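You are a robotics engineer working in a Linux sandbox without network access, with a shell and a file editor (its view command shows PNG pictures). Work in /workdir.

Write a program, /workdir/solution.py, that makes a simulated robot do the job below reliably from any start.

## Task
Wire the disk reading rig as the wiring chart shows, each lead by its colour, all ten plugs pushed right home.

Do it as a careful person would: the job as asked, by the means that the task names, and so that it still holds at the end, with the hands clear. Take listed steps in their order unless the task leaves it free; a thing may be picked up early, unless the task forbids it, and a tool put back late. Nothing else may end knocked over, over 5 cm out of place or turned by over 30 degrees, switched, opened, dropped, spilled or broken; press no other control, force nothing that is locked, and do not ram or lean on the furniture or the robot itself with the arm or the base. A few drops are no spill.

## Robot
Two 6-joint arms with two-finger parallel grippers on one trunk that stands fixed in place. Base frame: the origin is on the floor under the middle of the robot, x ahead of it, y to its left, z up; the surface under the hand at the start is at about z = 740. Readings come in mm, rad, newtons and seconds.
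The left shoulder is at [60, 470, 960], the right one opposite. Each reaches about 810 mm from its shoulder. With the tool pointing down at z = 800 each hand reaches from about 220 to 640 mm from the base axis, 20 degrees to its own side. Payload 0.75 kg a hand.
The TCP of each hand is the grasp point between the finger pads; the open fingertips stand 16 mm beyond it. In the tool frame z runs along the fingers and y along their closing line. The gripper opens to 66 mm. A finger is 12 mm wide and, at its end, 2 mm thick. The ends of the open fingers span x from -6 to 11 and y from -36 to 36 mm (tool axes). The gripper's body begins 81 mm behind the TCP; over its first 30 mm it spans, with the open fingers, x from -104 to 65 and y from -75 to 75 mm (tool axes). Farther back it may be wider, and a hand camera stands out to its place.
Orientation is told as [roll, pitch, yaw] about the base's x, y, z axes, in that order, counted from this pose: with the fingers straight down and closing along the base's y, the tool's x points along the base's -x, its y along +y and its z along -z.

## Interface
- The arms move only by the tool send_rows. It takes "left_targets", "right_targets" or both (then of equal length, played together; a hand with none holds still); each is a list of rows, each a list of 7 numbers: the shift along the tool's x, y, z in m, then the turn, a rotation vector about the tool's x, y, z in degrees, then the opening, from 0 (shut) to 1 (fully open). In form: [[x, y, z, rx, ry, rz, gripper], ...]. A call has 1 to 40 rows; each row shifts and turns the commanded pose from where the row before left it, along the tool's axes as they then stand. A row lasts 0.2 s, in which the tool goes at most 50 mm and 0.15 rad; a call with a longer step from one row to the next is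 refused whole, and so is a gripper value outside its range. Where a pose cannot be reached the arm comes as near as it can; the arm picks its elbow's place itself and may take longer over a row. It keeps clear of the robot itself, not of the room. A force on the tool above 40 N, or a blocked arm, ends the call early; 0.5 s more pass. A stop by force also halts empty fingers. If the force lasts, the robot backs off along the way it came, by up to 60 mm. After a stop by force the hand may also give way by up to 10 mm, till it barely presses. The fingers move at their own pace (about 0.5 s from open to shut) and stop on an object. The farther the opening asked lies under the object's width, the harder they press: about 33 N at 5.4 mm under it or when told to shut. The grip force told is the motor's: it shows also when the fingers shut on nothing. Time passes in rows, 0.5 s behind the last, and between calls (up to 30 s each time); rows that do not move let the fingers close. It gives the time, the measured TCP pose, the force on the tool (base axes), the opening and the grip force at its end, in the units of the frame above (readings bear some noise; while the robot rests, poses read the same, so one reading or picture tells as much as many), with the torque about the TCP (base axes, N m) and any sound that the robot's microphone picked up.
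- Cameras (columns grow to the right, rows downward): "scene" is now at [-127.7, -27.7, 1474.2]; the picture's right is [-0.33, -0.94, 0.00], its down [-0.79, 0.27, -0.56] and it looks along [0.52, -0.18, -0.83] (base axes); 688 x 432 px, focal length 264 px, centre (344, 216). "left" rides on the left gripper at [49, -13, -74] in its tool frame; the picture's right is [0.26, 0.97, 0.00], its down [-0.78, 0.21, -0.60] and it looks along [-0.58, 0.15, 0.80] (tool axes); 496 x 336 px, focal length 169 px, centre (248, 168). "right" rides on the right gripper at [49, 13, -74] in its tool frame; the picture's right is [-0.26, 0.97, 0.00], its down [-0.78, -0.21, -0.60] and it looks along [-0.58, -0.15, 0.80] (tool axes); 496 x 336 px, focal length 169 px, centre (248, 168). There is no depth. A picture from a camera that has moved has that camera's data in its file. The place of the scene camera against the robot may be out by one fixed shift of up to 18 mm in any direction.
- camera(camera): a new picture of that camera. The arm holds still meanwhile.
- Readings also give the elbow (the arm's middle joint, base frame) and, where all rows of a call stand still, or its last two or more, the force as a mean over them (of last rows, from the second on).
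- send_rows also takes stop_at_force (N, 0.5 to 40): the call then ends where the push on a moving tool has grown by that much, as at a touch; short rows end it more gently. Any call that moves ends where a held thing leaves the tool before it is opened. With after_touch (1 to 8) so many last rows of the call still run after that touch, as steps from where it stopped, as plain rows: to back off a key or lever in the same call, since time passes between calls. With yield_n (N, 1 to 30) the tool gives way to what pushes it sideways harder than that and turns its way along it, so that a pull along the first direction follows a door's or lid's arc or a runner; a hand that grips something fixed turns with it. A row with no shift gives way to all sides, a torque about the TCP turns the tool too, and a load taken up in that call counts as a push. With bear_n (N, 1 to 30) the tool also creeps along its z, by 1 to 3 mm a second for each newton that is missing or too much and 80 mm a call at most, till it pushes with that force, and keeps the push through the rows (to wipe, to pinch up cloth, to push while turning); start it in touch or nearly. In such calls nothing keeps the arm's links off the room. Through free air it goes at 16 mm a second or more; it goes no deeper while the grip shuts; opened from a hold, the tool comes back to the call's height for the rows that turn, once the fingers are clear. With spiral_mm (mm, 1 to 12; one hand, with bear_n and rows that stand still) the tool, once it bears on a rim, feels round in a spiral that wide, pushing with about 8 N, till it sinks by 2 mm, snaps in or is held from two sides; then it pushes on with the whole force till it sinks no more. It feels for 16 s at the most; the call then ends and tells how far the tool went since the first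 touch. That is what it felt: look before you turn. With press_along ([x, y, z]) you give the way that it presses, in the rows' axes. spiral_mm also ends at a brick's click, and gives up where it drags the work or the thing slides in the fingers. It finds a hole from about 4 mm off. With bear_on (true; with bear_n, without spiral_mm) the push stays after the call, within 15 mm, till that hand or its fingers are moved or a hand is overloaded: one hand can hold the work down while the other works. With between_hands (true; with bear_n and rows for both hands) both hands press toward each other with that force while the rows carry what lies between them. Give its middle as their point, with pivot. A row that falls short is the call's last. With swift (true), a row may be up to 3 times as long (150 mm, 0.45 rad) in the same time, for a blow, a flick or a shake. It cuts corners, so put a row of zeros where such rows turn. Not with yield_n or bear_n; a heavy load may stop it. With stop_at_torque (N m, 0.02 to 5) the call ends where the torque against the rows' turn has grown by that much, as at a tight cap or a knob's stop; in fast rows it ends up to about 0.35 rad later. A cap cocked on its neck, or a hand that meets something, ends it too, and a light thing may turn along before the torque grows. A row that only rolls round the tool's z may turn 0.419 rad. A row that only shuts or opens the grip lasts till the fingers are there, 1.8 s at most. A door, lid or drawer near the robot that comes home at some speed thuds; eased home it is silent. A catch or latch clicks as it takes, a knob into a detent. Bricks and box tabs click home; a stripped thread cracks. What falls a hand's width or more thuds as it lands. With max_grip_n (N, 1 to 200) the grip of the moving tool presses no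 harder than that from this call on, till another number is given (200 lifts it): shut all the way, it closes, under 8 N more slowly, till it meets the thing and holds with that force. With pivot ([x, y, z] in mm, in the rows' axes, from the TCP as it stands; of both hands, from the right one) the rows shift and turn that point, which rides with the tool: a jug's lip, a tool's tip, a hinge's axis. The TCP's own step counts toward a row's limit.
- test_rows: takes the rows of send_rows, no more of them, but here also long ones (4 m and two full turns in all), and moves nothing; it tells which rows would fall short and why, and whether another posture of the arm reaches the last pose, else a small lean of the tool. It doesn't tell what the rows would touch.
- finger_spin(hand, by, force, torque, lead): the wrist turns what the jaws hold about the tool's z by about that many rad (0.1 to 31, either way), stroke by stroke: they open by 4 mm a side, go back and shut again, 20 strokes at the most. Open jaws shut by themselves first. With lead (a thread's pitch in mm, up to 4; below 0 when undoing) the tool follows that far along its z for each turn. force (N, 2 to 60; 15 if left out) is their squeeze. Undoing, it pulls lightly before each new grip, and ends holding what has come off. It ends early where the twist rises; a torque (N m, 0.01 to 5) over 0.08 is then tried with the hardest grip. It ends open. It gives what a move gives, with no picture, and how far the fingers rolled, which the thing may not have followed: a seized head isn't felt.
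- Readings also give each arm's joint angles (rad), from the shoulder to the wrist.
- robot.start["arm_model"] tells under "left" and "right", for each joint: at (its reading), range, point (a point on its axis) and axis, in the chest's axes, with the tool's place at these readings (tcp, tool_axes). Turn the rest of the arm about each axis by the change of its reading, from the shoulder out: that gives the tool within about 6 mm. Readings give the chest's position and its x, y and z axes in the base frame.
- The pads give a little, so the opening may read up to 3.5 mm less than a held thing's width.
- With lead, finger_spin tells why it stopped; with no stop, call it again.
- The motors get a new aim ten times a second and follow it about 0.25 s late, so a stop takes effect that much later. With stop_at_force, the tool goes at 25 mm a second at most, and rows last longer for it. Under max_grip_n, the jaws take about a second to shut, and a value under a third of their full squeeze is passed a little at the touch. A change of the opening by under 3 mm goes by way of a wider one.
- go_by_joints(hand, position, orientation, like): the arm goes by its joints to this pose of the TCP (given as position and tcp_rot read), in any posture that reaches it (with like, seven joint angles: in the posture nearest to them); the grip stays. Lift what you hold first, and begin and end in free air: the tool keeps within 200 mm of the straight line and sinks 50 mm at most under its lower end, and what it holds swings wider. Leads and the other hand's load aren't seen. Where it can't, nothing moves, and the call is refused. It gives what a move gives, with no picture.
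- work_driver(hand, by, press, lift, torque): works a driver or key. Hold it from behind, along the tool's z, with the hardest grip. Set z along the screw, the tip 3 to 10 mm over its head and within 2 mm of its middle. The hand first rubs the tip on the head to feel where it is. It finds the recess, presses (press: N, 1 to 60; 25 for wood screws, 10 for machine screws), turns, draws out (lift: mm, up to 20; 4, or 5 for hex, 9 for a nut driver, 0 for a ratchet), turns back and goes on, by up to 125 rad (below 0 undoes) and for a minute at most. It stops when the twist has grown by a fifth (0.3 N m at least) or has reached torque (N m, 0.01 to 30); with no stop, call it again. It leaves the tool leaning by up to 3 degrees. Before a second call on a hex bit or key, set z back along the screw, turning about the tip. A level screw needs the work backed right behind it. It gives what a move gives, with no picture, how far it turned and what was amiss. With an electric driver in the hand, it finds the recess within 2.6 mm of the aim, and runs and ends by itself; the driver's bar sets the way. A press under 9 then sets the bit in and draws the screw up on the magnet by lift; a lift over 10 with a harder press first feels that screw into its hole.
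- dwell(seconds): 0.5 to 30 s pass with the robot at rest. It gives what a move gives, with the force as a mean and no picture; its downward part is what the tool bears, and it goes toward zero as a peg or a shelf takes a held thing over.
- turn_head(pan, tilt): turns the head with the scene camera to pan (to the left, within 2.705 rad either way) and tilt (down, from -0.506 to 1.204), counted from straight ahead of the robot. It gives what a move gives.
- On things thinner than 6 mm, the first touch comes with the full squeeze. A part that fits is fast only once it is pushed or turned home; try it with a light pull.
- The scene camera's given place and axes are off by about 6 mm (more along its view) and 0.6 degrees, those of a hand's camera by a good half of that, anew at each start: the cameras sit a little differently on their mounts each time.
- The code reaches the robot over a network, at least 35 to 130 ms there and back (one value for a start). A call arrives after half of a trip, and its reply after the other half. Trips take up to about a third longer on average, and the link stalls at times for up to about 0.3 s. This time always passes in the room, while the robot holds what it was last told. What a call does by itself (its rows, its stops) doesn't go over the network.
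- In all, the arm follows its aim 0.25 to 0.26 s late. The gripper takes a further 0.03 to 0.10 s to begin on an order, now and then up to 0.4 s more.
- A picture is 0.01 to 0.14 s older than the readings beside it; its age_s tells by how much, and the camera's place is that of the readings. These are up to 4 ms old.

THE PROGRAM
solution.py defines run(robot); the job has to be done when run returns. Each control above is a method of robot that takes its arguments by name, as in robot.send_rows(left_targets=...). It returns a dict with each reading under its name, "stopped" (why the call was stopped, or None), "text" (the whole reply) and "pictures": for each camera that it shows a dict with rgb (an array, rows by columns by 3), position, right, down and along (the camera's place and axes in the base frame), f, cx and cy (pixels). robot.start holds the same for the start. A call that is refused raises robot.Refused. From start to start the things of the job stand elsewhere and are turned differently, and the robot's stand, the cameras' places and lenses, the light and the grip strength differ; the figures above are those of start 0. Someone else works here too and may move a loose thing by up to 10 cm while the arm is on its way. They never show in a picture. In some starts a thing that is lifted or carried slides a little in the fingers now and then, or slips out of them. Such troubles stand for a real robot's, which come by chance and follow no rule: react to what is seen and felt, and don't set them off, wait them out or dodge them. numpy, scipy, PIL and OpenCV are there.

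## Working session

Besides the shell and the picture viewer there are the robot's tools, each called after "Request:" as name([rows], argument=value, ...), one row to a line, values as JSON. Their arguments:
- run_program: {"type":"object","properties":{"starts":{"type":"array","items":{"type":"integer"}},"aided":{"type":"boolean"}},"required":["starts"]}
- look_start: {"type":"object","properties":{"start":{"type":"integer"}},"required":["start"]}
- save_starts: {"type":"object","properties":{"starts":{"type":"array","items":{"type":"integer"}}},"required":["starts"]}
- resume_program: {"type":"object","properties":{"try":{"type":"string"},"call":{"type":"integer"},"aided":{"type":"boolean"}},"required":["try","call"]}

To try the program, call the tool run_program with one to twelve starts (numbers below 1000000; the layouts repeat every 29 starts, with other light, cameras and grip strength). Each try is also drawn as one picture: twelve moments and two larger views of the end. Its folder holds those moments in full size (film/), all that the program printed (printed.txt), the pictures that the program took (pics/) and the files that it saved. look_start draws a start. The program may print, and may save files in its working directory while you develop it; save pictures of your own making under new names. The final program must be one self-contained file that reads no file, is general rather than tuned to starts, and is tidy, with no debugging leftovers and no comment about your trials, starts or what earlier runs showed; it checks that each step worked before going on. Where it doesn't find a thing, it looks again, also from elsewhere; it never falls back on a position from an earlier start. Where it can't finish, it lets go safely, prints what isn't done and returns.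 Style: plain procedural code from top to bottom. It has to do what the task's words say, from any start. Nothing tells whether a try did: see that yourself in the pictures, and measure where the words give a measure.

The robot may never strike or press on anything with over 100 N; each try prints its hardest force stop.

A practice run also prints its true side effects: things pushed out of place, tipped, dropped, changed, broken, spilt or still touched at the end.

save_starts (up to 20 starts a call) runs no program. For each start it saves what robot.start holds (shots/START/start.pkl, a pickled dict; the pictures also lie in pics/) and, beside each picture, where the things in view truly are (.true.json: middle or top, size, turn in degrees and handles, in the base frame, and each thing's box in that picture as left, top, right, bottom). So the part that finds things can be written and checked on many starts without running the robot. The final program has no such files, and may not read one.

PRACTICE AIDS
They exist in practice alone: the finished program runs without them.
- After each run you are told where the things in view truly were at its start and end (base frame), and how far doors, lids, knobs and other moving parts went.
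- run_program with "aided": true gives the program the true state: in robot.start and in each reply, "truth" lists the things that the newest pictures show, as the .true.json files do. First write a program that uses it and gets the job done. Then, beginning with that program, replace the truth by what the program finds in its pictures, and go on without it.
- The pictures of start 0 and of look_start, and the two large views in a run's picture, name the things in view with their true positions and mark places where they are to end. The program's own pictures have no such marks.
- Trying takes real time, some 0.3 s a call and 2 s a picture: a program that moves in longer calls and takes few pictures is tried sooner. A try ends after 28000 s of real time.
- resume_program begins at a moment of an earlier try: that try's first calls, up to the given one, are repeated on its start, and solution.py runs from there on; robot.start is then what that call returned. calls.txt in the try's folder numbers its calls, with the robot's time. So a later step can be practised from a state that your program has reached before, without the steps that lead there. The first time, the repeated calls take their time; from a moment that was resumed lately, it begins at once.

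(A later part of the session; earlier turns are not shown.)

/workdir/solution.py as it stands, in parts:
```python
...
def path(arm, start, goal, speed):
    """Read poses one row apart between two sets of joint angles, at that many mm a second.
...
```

View /workdir/runs/028_start304/film.png

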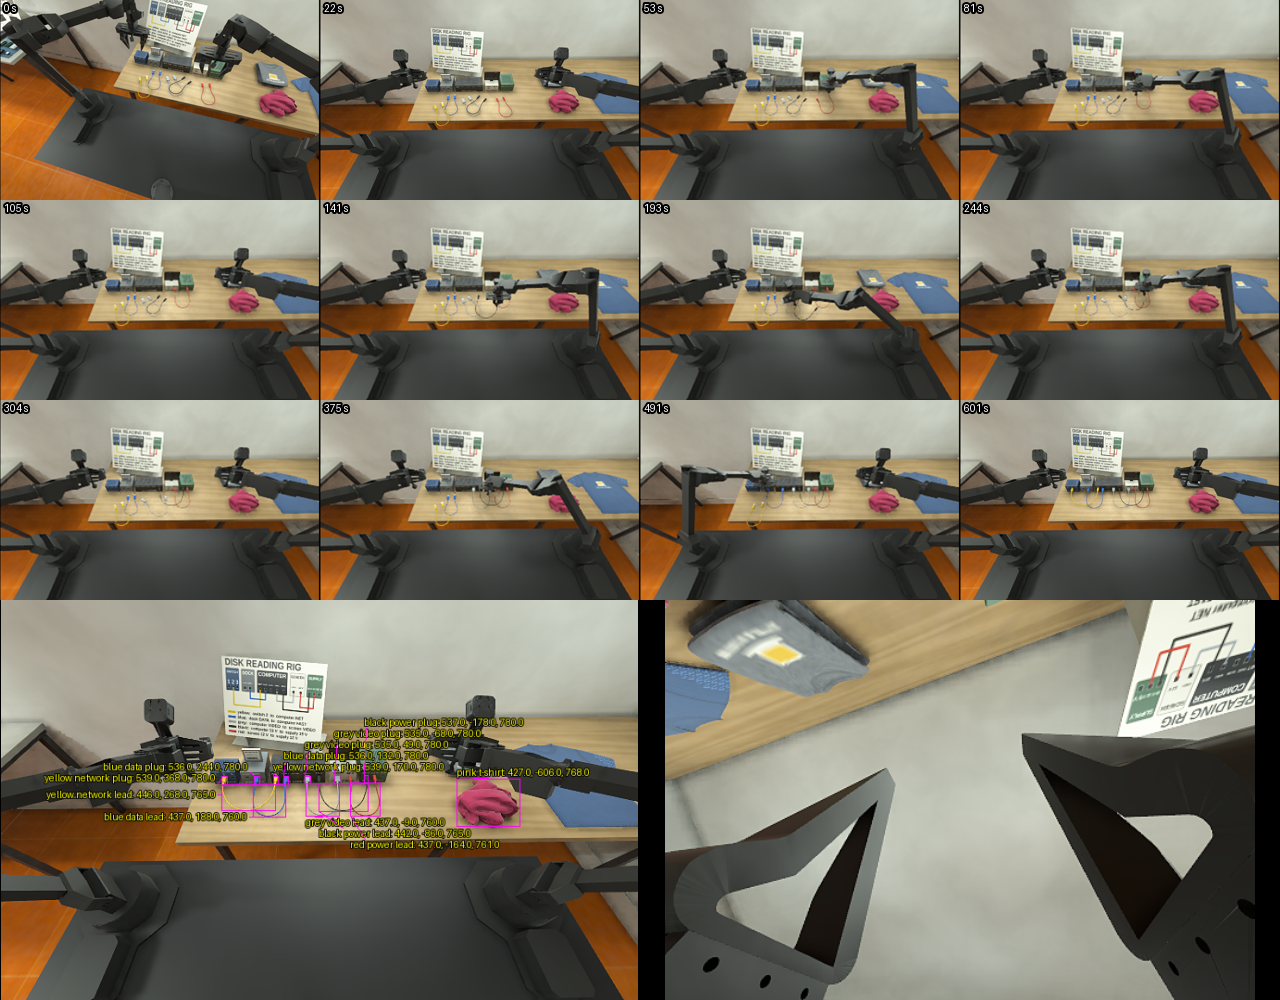

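```bash
cd /workdir && timeout 100 python - <<'E'
import cv2,numpy as np
ims=[cv2.resize(cv2.rotate(cv2.imread(f'runs/028_start304/pics/{n}_right.png'),cv2.ROTATE_180),None,fx=1.6,fy=1.6,interpolation=cv2.INTER_CUBIC) for n in (426,428,430,432)]
cv2.imwrite('v/a.png',np.vstack([np.hstack(ims[:2]),np.hstack(ims[2:])]))
E
cat runs/02[678]_*/calls.txt | awk '{ $1="";$2="";$3=""; print}' | sort | uniq -c | sort -rn | head; cmp solution.py runs/028_start309/solution.py && echo same; cat lib/trace.py | head -80
```

```text
   7318    send_rows
   3045    camera
     29    turn_head
same


# ---- development tracing (appended to experiments only)
import pickle as _pk, time as _time, re as _re
np.set_printoptions(suppress=True,precision=1,linewidth=250)
LOG=[];_OUT=open('trace.txt','w');_N=[0];_T=[0.];_D=[0]
def six(T): return np.r_[T[:3,3],np.degrees(turn_vector(T))]
def deg(v): return np.r_[v[:3],np.degrees(v[3:])]
def _s(x):
    if isinstance(x,np.ndarray): return _re.sub(' +',' ',str(six(x) if x.shape==(4,4) else x))
    if isinstance(x,SimpleNamespace): return x.name[0].upper()
    if isinstance(x,dict): return 'pic%s'%x.get('call')
    if isinstance(x,(list,tuple)): return '' if x and isinstance(x[-1],SimpleNamespace) else '('+', '.join(map(_s,x))+')'
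    if isinstance(x,(float,np.floating)): return '%.2f'%x
    return str(x)
def note(*a): print('[%d %.0fs]'%(_N[0],_T[0]),*map(_s,a),file=_OUT,flush=True)
class _Proxy:
    def __init__(s,r): s.r=r;s.start=r.start;s.Refused=r.Refused;s.truth=r.start.get('truth')
    def __getattr__(s,n):
        def call(**k):
            r=getattr(s.r,n)(**k);_N[0]+=1;_T[0]=r.get('time_s',_T[0])
            if n=='camera':
                s.truth=r.get('truth');r['pictures'][k['camera']]['call']=_N[0]
                p=dict(r['pictures'][k['camera']]);p['png']=cv2.imencode('.png',p.pop('rgb'))[1].tobytes();p['truth']=s.truth;LOG.append(('pic',_N[0],k['camera'],p))
            else:
                LOG.append((n,_N[0],k,{a:b for a,b in r.items() if a not in('pictures','truth')}))
                ex=[l.replace('; the commanded pose is now the measured one','').replace('it sank and bears again, or is held from two sides','sank') for l in r['text'].split('\n') if not l.startswith(('time_s','left_','right_','chest','head pan','left joints allow','right joints allow','stops so far'))]
                if ex: note('  REPLY',' | '.join(ex))
            return r
        return call
_look=look
def look(arm,*a,**k):
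    before=true_pose(arm);p=_look(arm,*a,**k)
    LOG.append(('look',_N[0],arm.name,dict(camera=p['camera'],located=p['located'],mount=arm.mount,width=arm.width,read=arm.read,joints=arm.joints,before=before,rig=arm.rig,aim=arm.aim)))
    note('  look' if p['located'] else '  UNLOCATED',arm,true_pose(arm)@pose(axes=DOWN),'jump',deg(difference(true_pose(arm),before)))
    return p
_send=send
def send(arm,aims,**k):
    r=_send(arm,aims,**k);LOG.append(('send',_N[0],arm.name,dict(aim=arm.aim,read=arm.read,joints=arm.joints,aimed=solve_joints(arm,arm.aim,arm.joints),force=arm.force,width=arm.width,true=None if arm.rig is None else true_pose(arm))))
    if np.linalg.norm(arm.force)>14 and not k: note('  FORCE',arm,arm.force)
    return r
def _wrap(name,show):
    if name not in globals(): return
    f=globals()[name]
    def g(*a,**k):
        n=_N[0];pre=true_pose(a[0]) if getattr(a[0],'rig',None) is not None else None
        r=f(*a,**k);t=show(r,pre,*a)
        if t is not None: note(name,*t)
        clean=lambda x:(getattr(x,'name',None) or (set(x.filled) if hasattr(x,'filled') else (x.colour,x.plug,x.picture.get('call')))) if isinstance(x,SimpleNamespace) else x.get('call') if isinstance(x,dict) else [clean(y) for y in x] if isinstance(x,(list,tuple)) else None if isinstance(x,_Proxy) else x
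        LOG.append(('f:'+name,_N[0],n,(clean(a),clean(r))))
        return r
    globals()[name]=g
_wrap('fit_mount',lambda r,p,*a:r)
_wrap('find_rig',lambda r,p,*a:r)
_xy=lambda T:six(T)[[0,1,5]]
_h=lambda h:'tilt %d back %d'%(round(np.degrees(np.arccos(min(1,-h[2,2])))),round(np.linalg.norm(apply(h,(0,0,16))[:2])))
_wrap('lying_plugs',lambda r,p,pic,c,*a:(pic,c,[(_xy(T),q) for T,q in r]) if r else None)
_wrap('survey',lambda r,p,j,c,n:(c,n,[(_xy(x.plug),x.picture,'cover %d'%cover(x),len(x.cable)) for x in r],'' if len(r)==n else 'FAILED') if n else None)
_wrap('choose_grip',lambda r,p,j,*a:('NONE',) if r is None else (r[0].colour,r[2],_h(r[3]),'open %d'%r[4],'lift %.1f'%(apply(r[0].plug@r[3],(5.2,0,16))[2]),_xy(r[0].plug),r[1]))
_wrap('choose_move',lambda r,p,j,x,*a:(x.colour,'MOVE',_xy(x.plug),'NONE') if r is None else (x.colour,'MOVE',_xy(x.plug),r[0],_h(r[1]),_xy(r[3])))
_wrap('choose_rake',lambda r,p,j,x,*a:(x.colour,'MOVE rake',_xy(x.plug),'NONE') if r is None else (x.colour,'MOVE rake',_xy(x.plug),r[0],[t@pose((0,0,16),DOWN) for t in r[1]]))
_wrap('choose_swing',lambda r,p,j,u,*a:(u[0].colour,'MOVE swing',[_xy(x.plug) for x in u],'NONE') if r is None else (u[0].colour,'MOVE swing',[_xy(x.plug) for x in u],r[0],[_xy(t@pose((0,0,16),DOWN)) for t in r[1]]))
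_wrap('cable_aside',lambda r,p,*a:('FAILED',) if r is None else (r,))
_wrap('lies_under',lambda r,p,x,c,*a:(x.colour,c,a,x.picture) if r else None)
_wrap('links_to_pull',lambda r,p,j,x:(r,len(x.cable)))
_wrap('travel',lambda r,p,arm,goal,*a:None if r else ('FAILED',arm,goal@pose(axes=DOWN),joints_for(arm,goal)))
_wrap('reach',lambda r,p,arm,goal,*a:None if r else ('FAILED',arm,goal@pose(axes=DOWN),tip_error(arm,goal),arm.force,arm.width))
_wrap('settle',lambda r,p,arm,goal,*a:('' if r else 'FAILED',apply(p,(0,0,16))-apply(goal,(0,0,16)),'->',apply(true_pose(arm),(0,0,16))-apply(goal,(0,0,16))))
_wrap('grip',lambda r,p,arm,c,plug,hold,*a:(c,'FAILED' if r is None else hold@r,'width',arm.width,_F[0],'q',arm.joints[2:5]))
_wrap('check_hold',lambda r,p,arm,c,held:('FAILED' if r is None else inverse(held)@r,'SLID' if r is not None and apart(r,held)>3 else '',np.array([f[1] for f in _F[5::-1]])*10))
def _ps(r,p,arm,held,*a,**k):
    s=min(LEAD_OF,key=lambda s:apart(home(s),p@held))
    return (s,'from',(inverse(home(s))@p@held@pose((PLUGS[LEAD_OF[s]][4],0,0)))[:3,3],'to',(inverse(home(s))@true_pose(arm)@held)[:3,3],arm.force,arm.width,arm,'' if r else 'NOSNAP')
_wrap('push',_ps)
_wrap('plug_in',lambda r,p,arm,held,s,*a:(s,'OK' if r else 'FAILED'))
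_wrap('in_socket',lambda r,p,pic,s:(s,'empty' if r is None else inverse(home(s))@r,_F[0]))
_wrap('untwist',lambda r,p,*a:('MOVE',r))
_wrap('set_down',lambda r,p,*a:())
_wrap('press_home',lambda r,p,j,s:('REPRESS',s,s in j.home))
_F=[None];_fp=fit_plug
```

View /workdir/v/a.png

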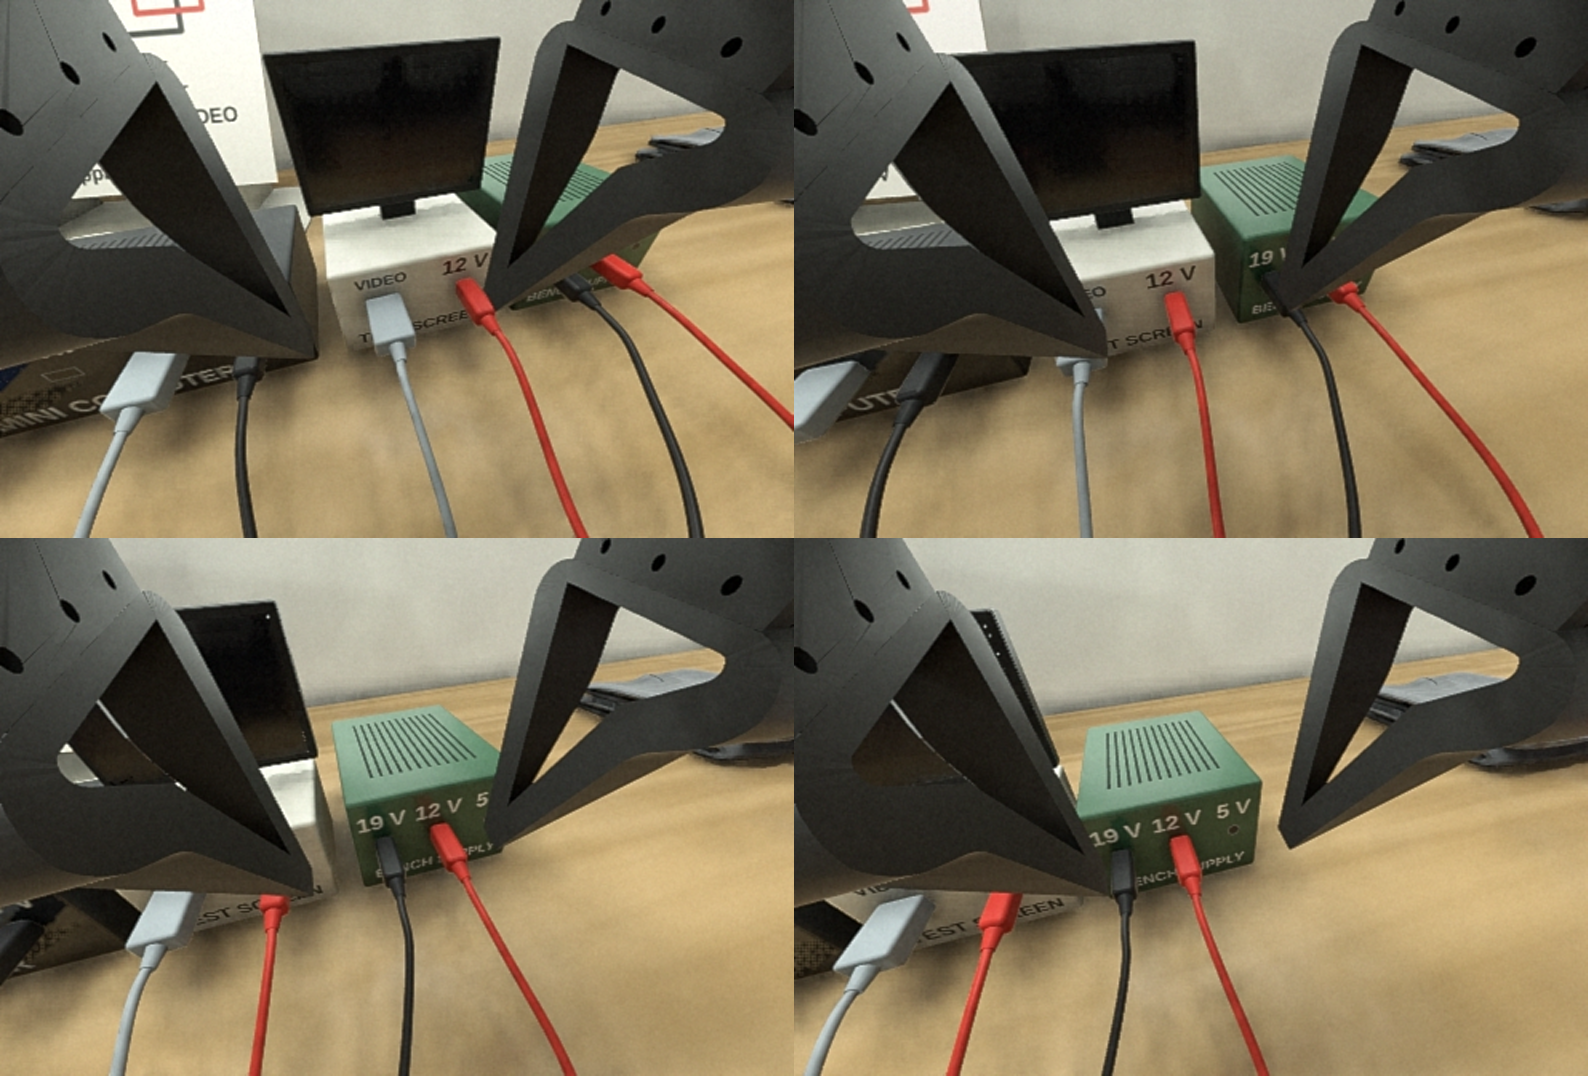

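View /workdir/runs/027_start301/film.png

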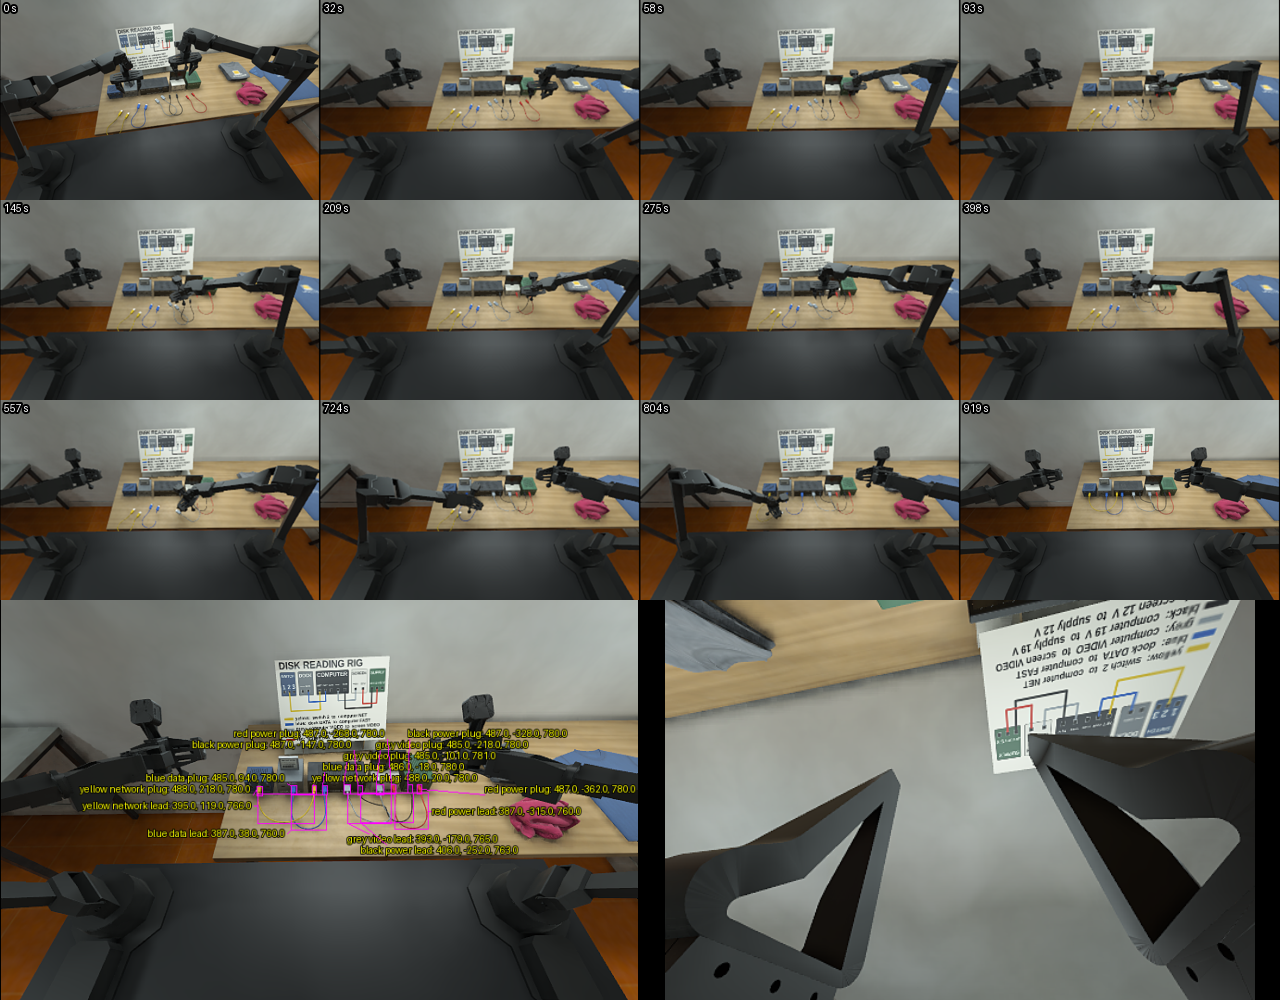

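```bash
cd /workdir && timeout 100 python - <<'E'
import cv2,numpy as np,glob,os
fs=[f for f in sorted(glob.glob('runs/027_start301/pics/*.png')) if 'scene' not in f]
print(len(fs))
fs=fs[8:-10:2][:80]
ims=[]
for f in fs:
    im=cv2.resize(cv2.rotate(cv2.imread(f),cv2.ROTATE_180),(200,136),interpolation=cv2.INTER_AREA)
    cv2.putText(im,os.path.basename(f)[:5],(2,12),0,0.45,(0,255,255),1)
    ims.append(im)
while len(ims)%9: ims.append(np.zeros_like(ims[0]))
cv2.imwrite('v/b.png',np.vstack([np.hstack(ims[i:i+9]) for i in range(0,len(ims),9)]))
E
for d in runs/025_*; do echo $d slid $(grep -c SLID $d/trace.txt) left $(grep -ciE "REPLY.*(left the|leaves|lost|slip)" $d/trace.txt) thud $(grep -ci thud $d/trace.txt) holdfail $(grep -c "check_hold FAILED" $d/trace.txt) gripfail $(grep -cE "grip .*FAILED" $d/trace.txt); done; head -c $(stat -c %s solution.py) runs/025_start192/solution.py | cmp - solution.py && echo "025 = same code + trace"
```

```text
165
runs/025_start106 slid 0 left 0 thud 0 holdfail 0 gripfail 0
runs/025_start116 slid 0 left 1 thud 0 holdfail 0 gripfail 0
runs/025_start130 slid 0 left 0 thud 0 holdfail 0 gripfail 0
runs/025_start152 slid 0 left 0 thud 0 holdfail 0 gripfail 0
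runs/025_start159 slid 0 left 0 thud 0 holdfail 0 gripfail 0
runs/025_start160 slid 0 left 0 thud 0 holdfail 0 gripfail 0
runs/025_start192 slid 0 left 0 thud 0 holdfail 0 gripfail 4
runs/025_start221 slid 0 left 0 thud 0 holdfail 0 gripfail 6
runs/025_start250 slid 0 left 0 thud 0 holdfail 0 gripfail 4
runs/025_start97 slid 0 left 0 thud 0 holdfail 0 gripfail 1
025 = same code + trace
```

View /workdir/v/b.png

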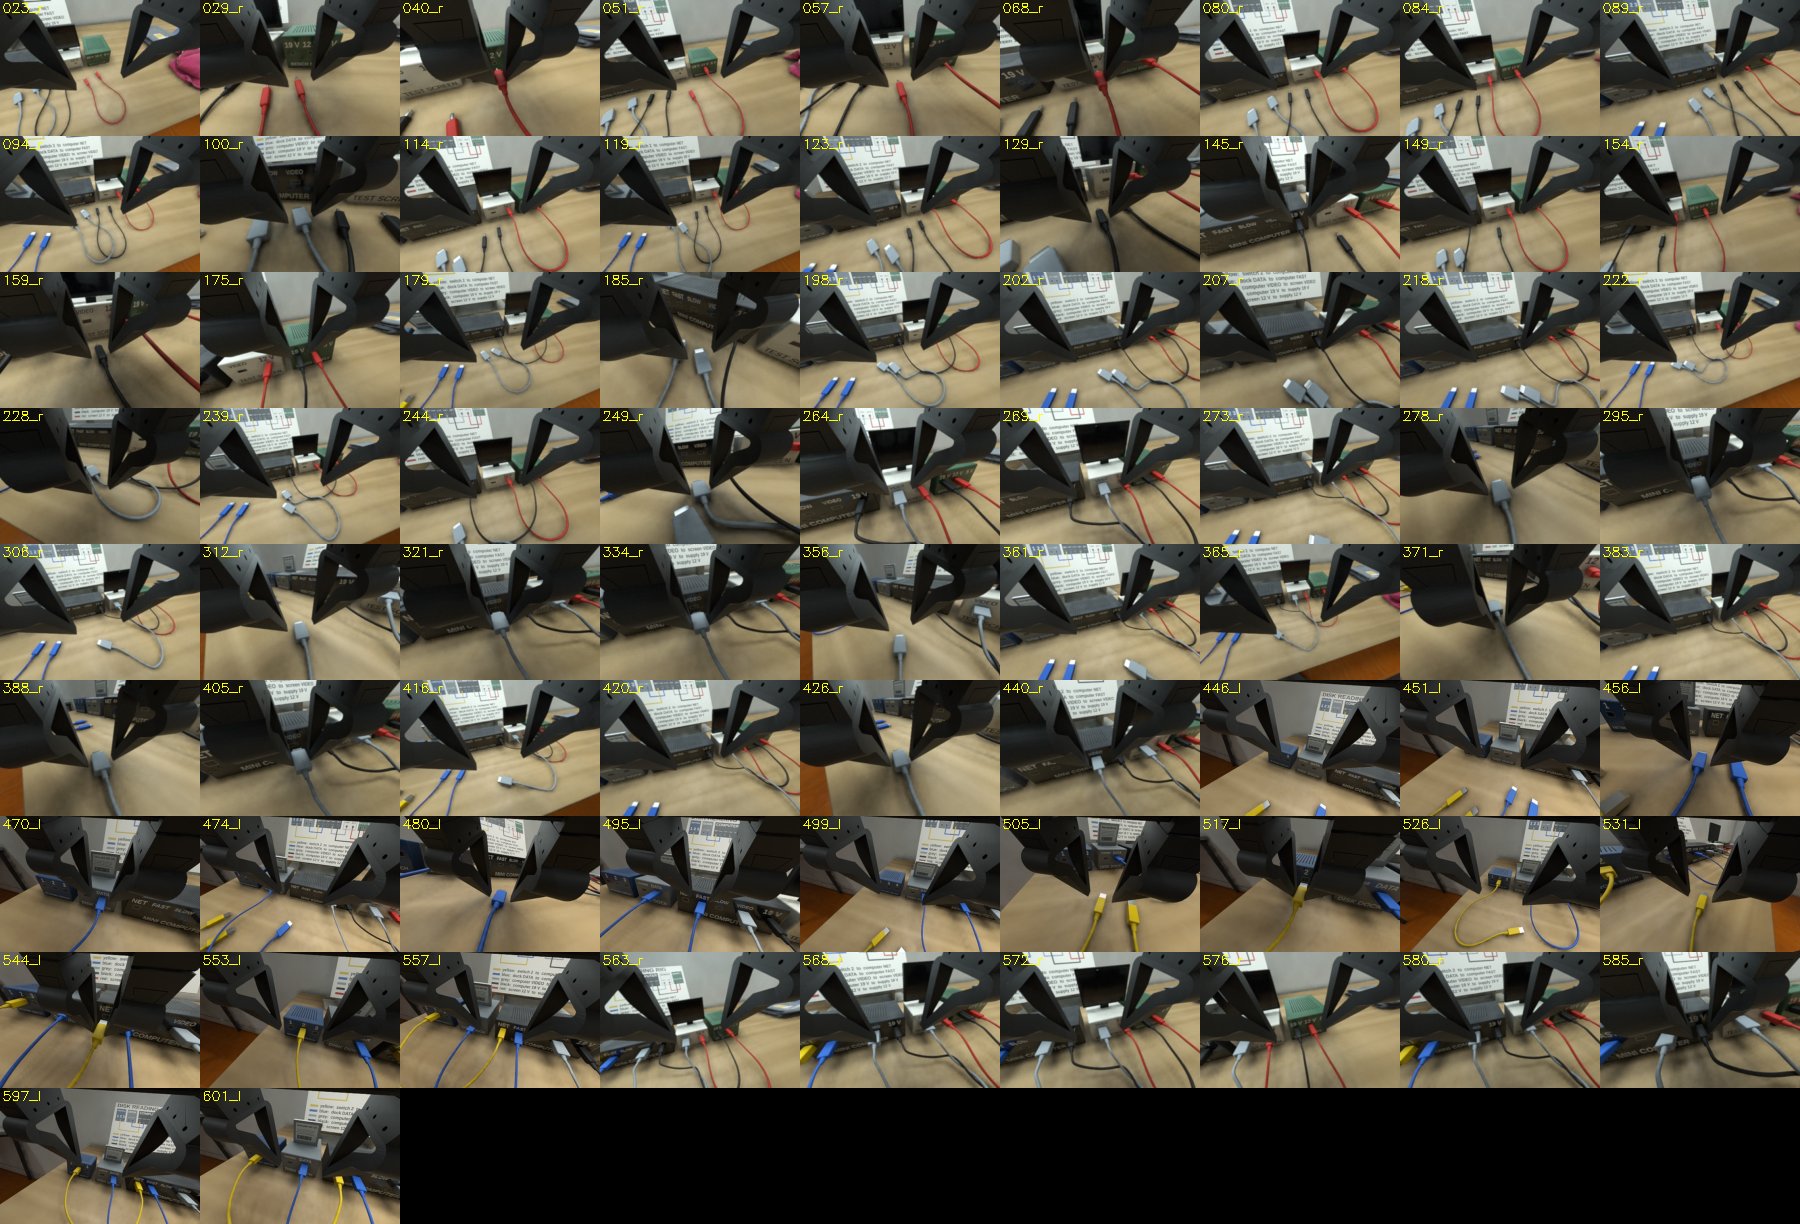

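View /workdir/runs/026_start27/film.png

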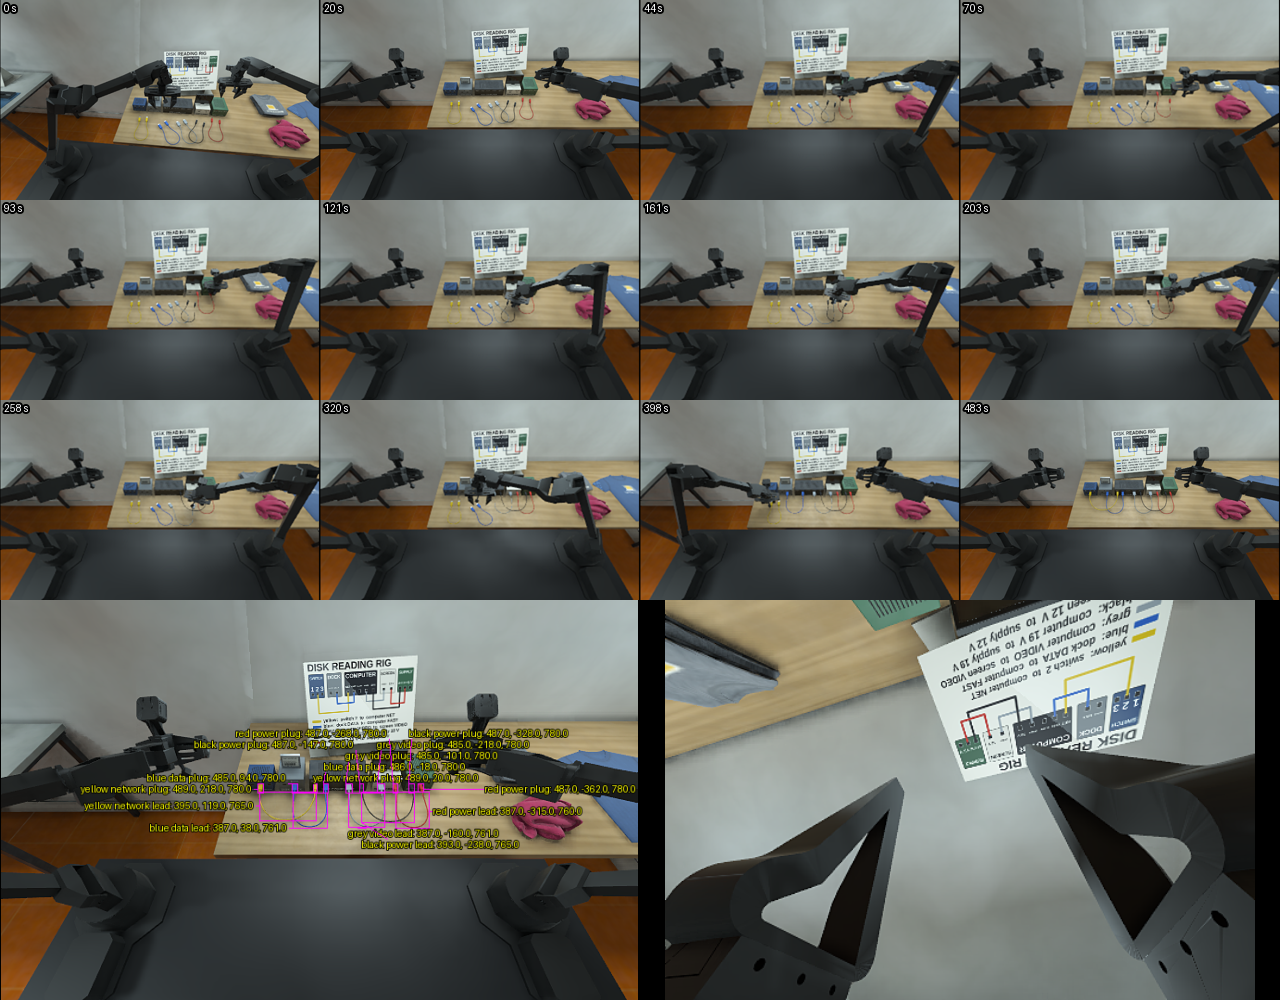

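```bash
cd /workdir && grep -iE -B3 -A4 "REPLY.*(left the|leaves|lost|slip)" runs/025_start116/trace.txt | cut -c1-220; cmp solution.py runs/028_start309/solution.py && cmp solution.py runs/026_start20/solution.py && echo final-unchanged
```

```text
[199 296s]   look L [-76.1 182.9 21.2 4.2 -19.4 24.1] jump [-0.2 0.1 -0.2 -0. -0.1 0. ]
[200 297s] settle  [ 1. -2.4 2.6] -> [ 0.1 -0.8 0.4]
[201 299s] grip yellow [ 0.3 0. -0.5 0. 0.1 0. ] width 13.10 (1.00, 0.95) q [ 1.7 -0.5 0.7]
[203 301s]   REPLY stopped in row 1 (left hand): the held thing left the tool
[203 301s] travel FAILED L [-129. 184.1 74.8 4.2 -19.8 23.7] [ 0.9 0.4 1.9 -0.5 0.8 1.6]
[203 301s] reach FAILED L [-129. 184.1 74.8 4.2 -19.8 23.7] [50.2 0.8 0.3] [-0.8 0.1 0.5] 0.00
[203 301s] set_down
[207 306s]   look L [-139. 104.2 139.3 0. -15.7 0.4] jump [ 0.1 0.4 -0.5 -0.2 0.5 0.3]
final-unchanged
```

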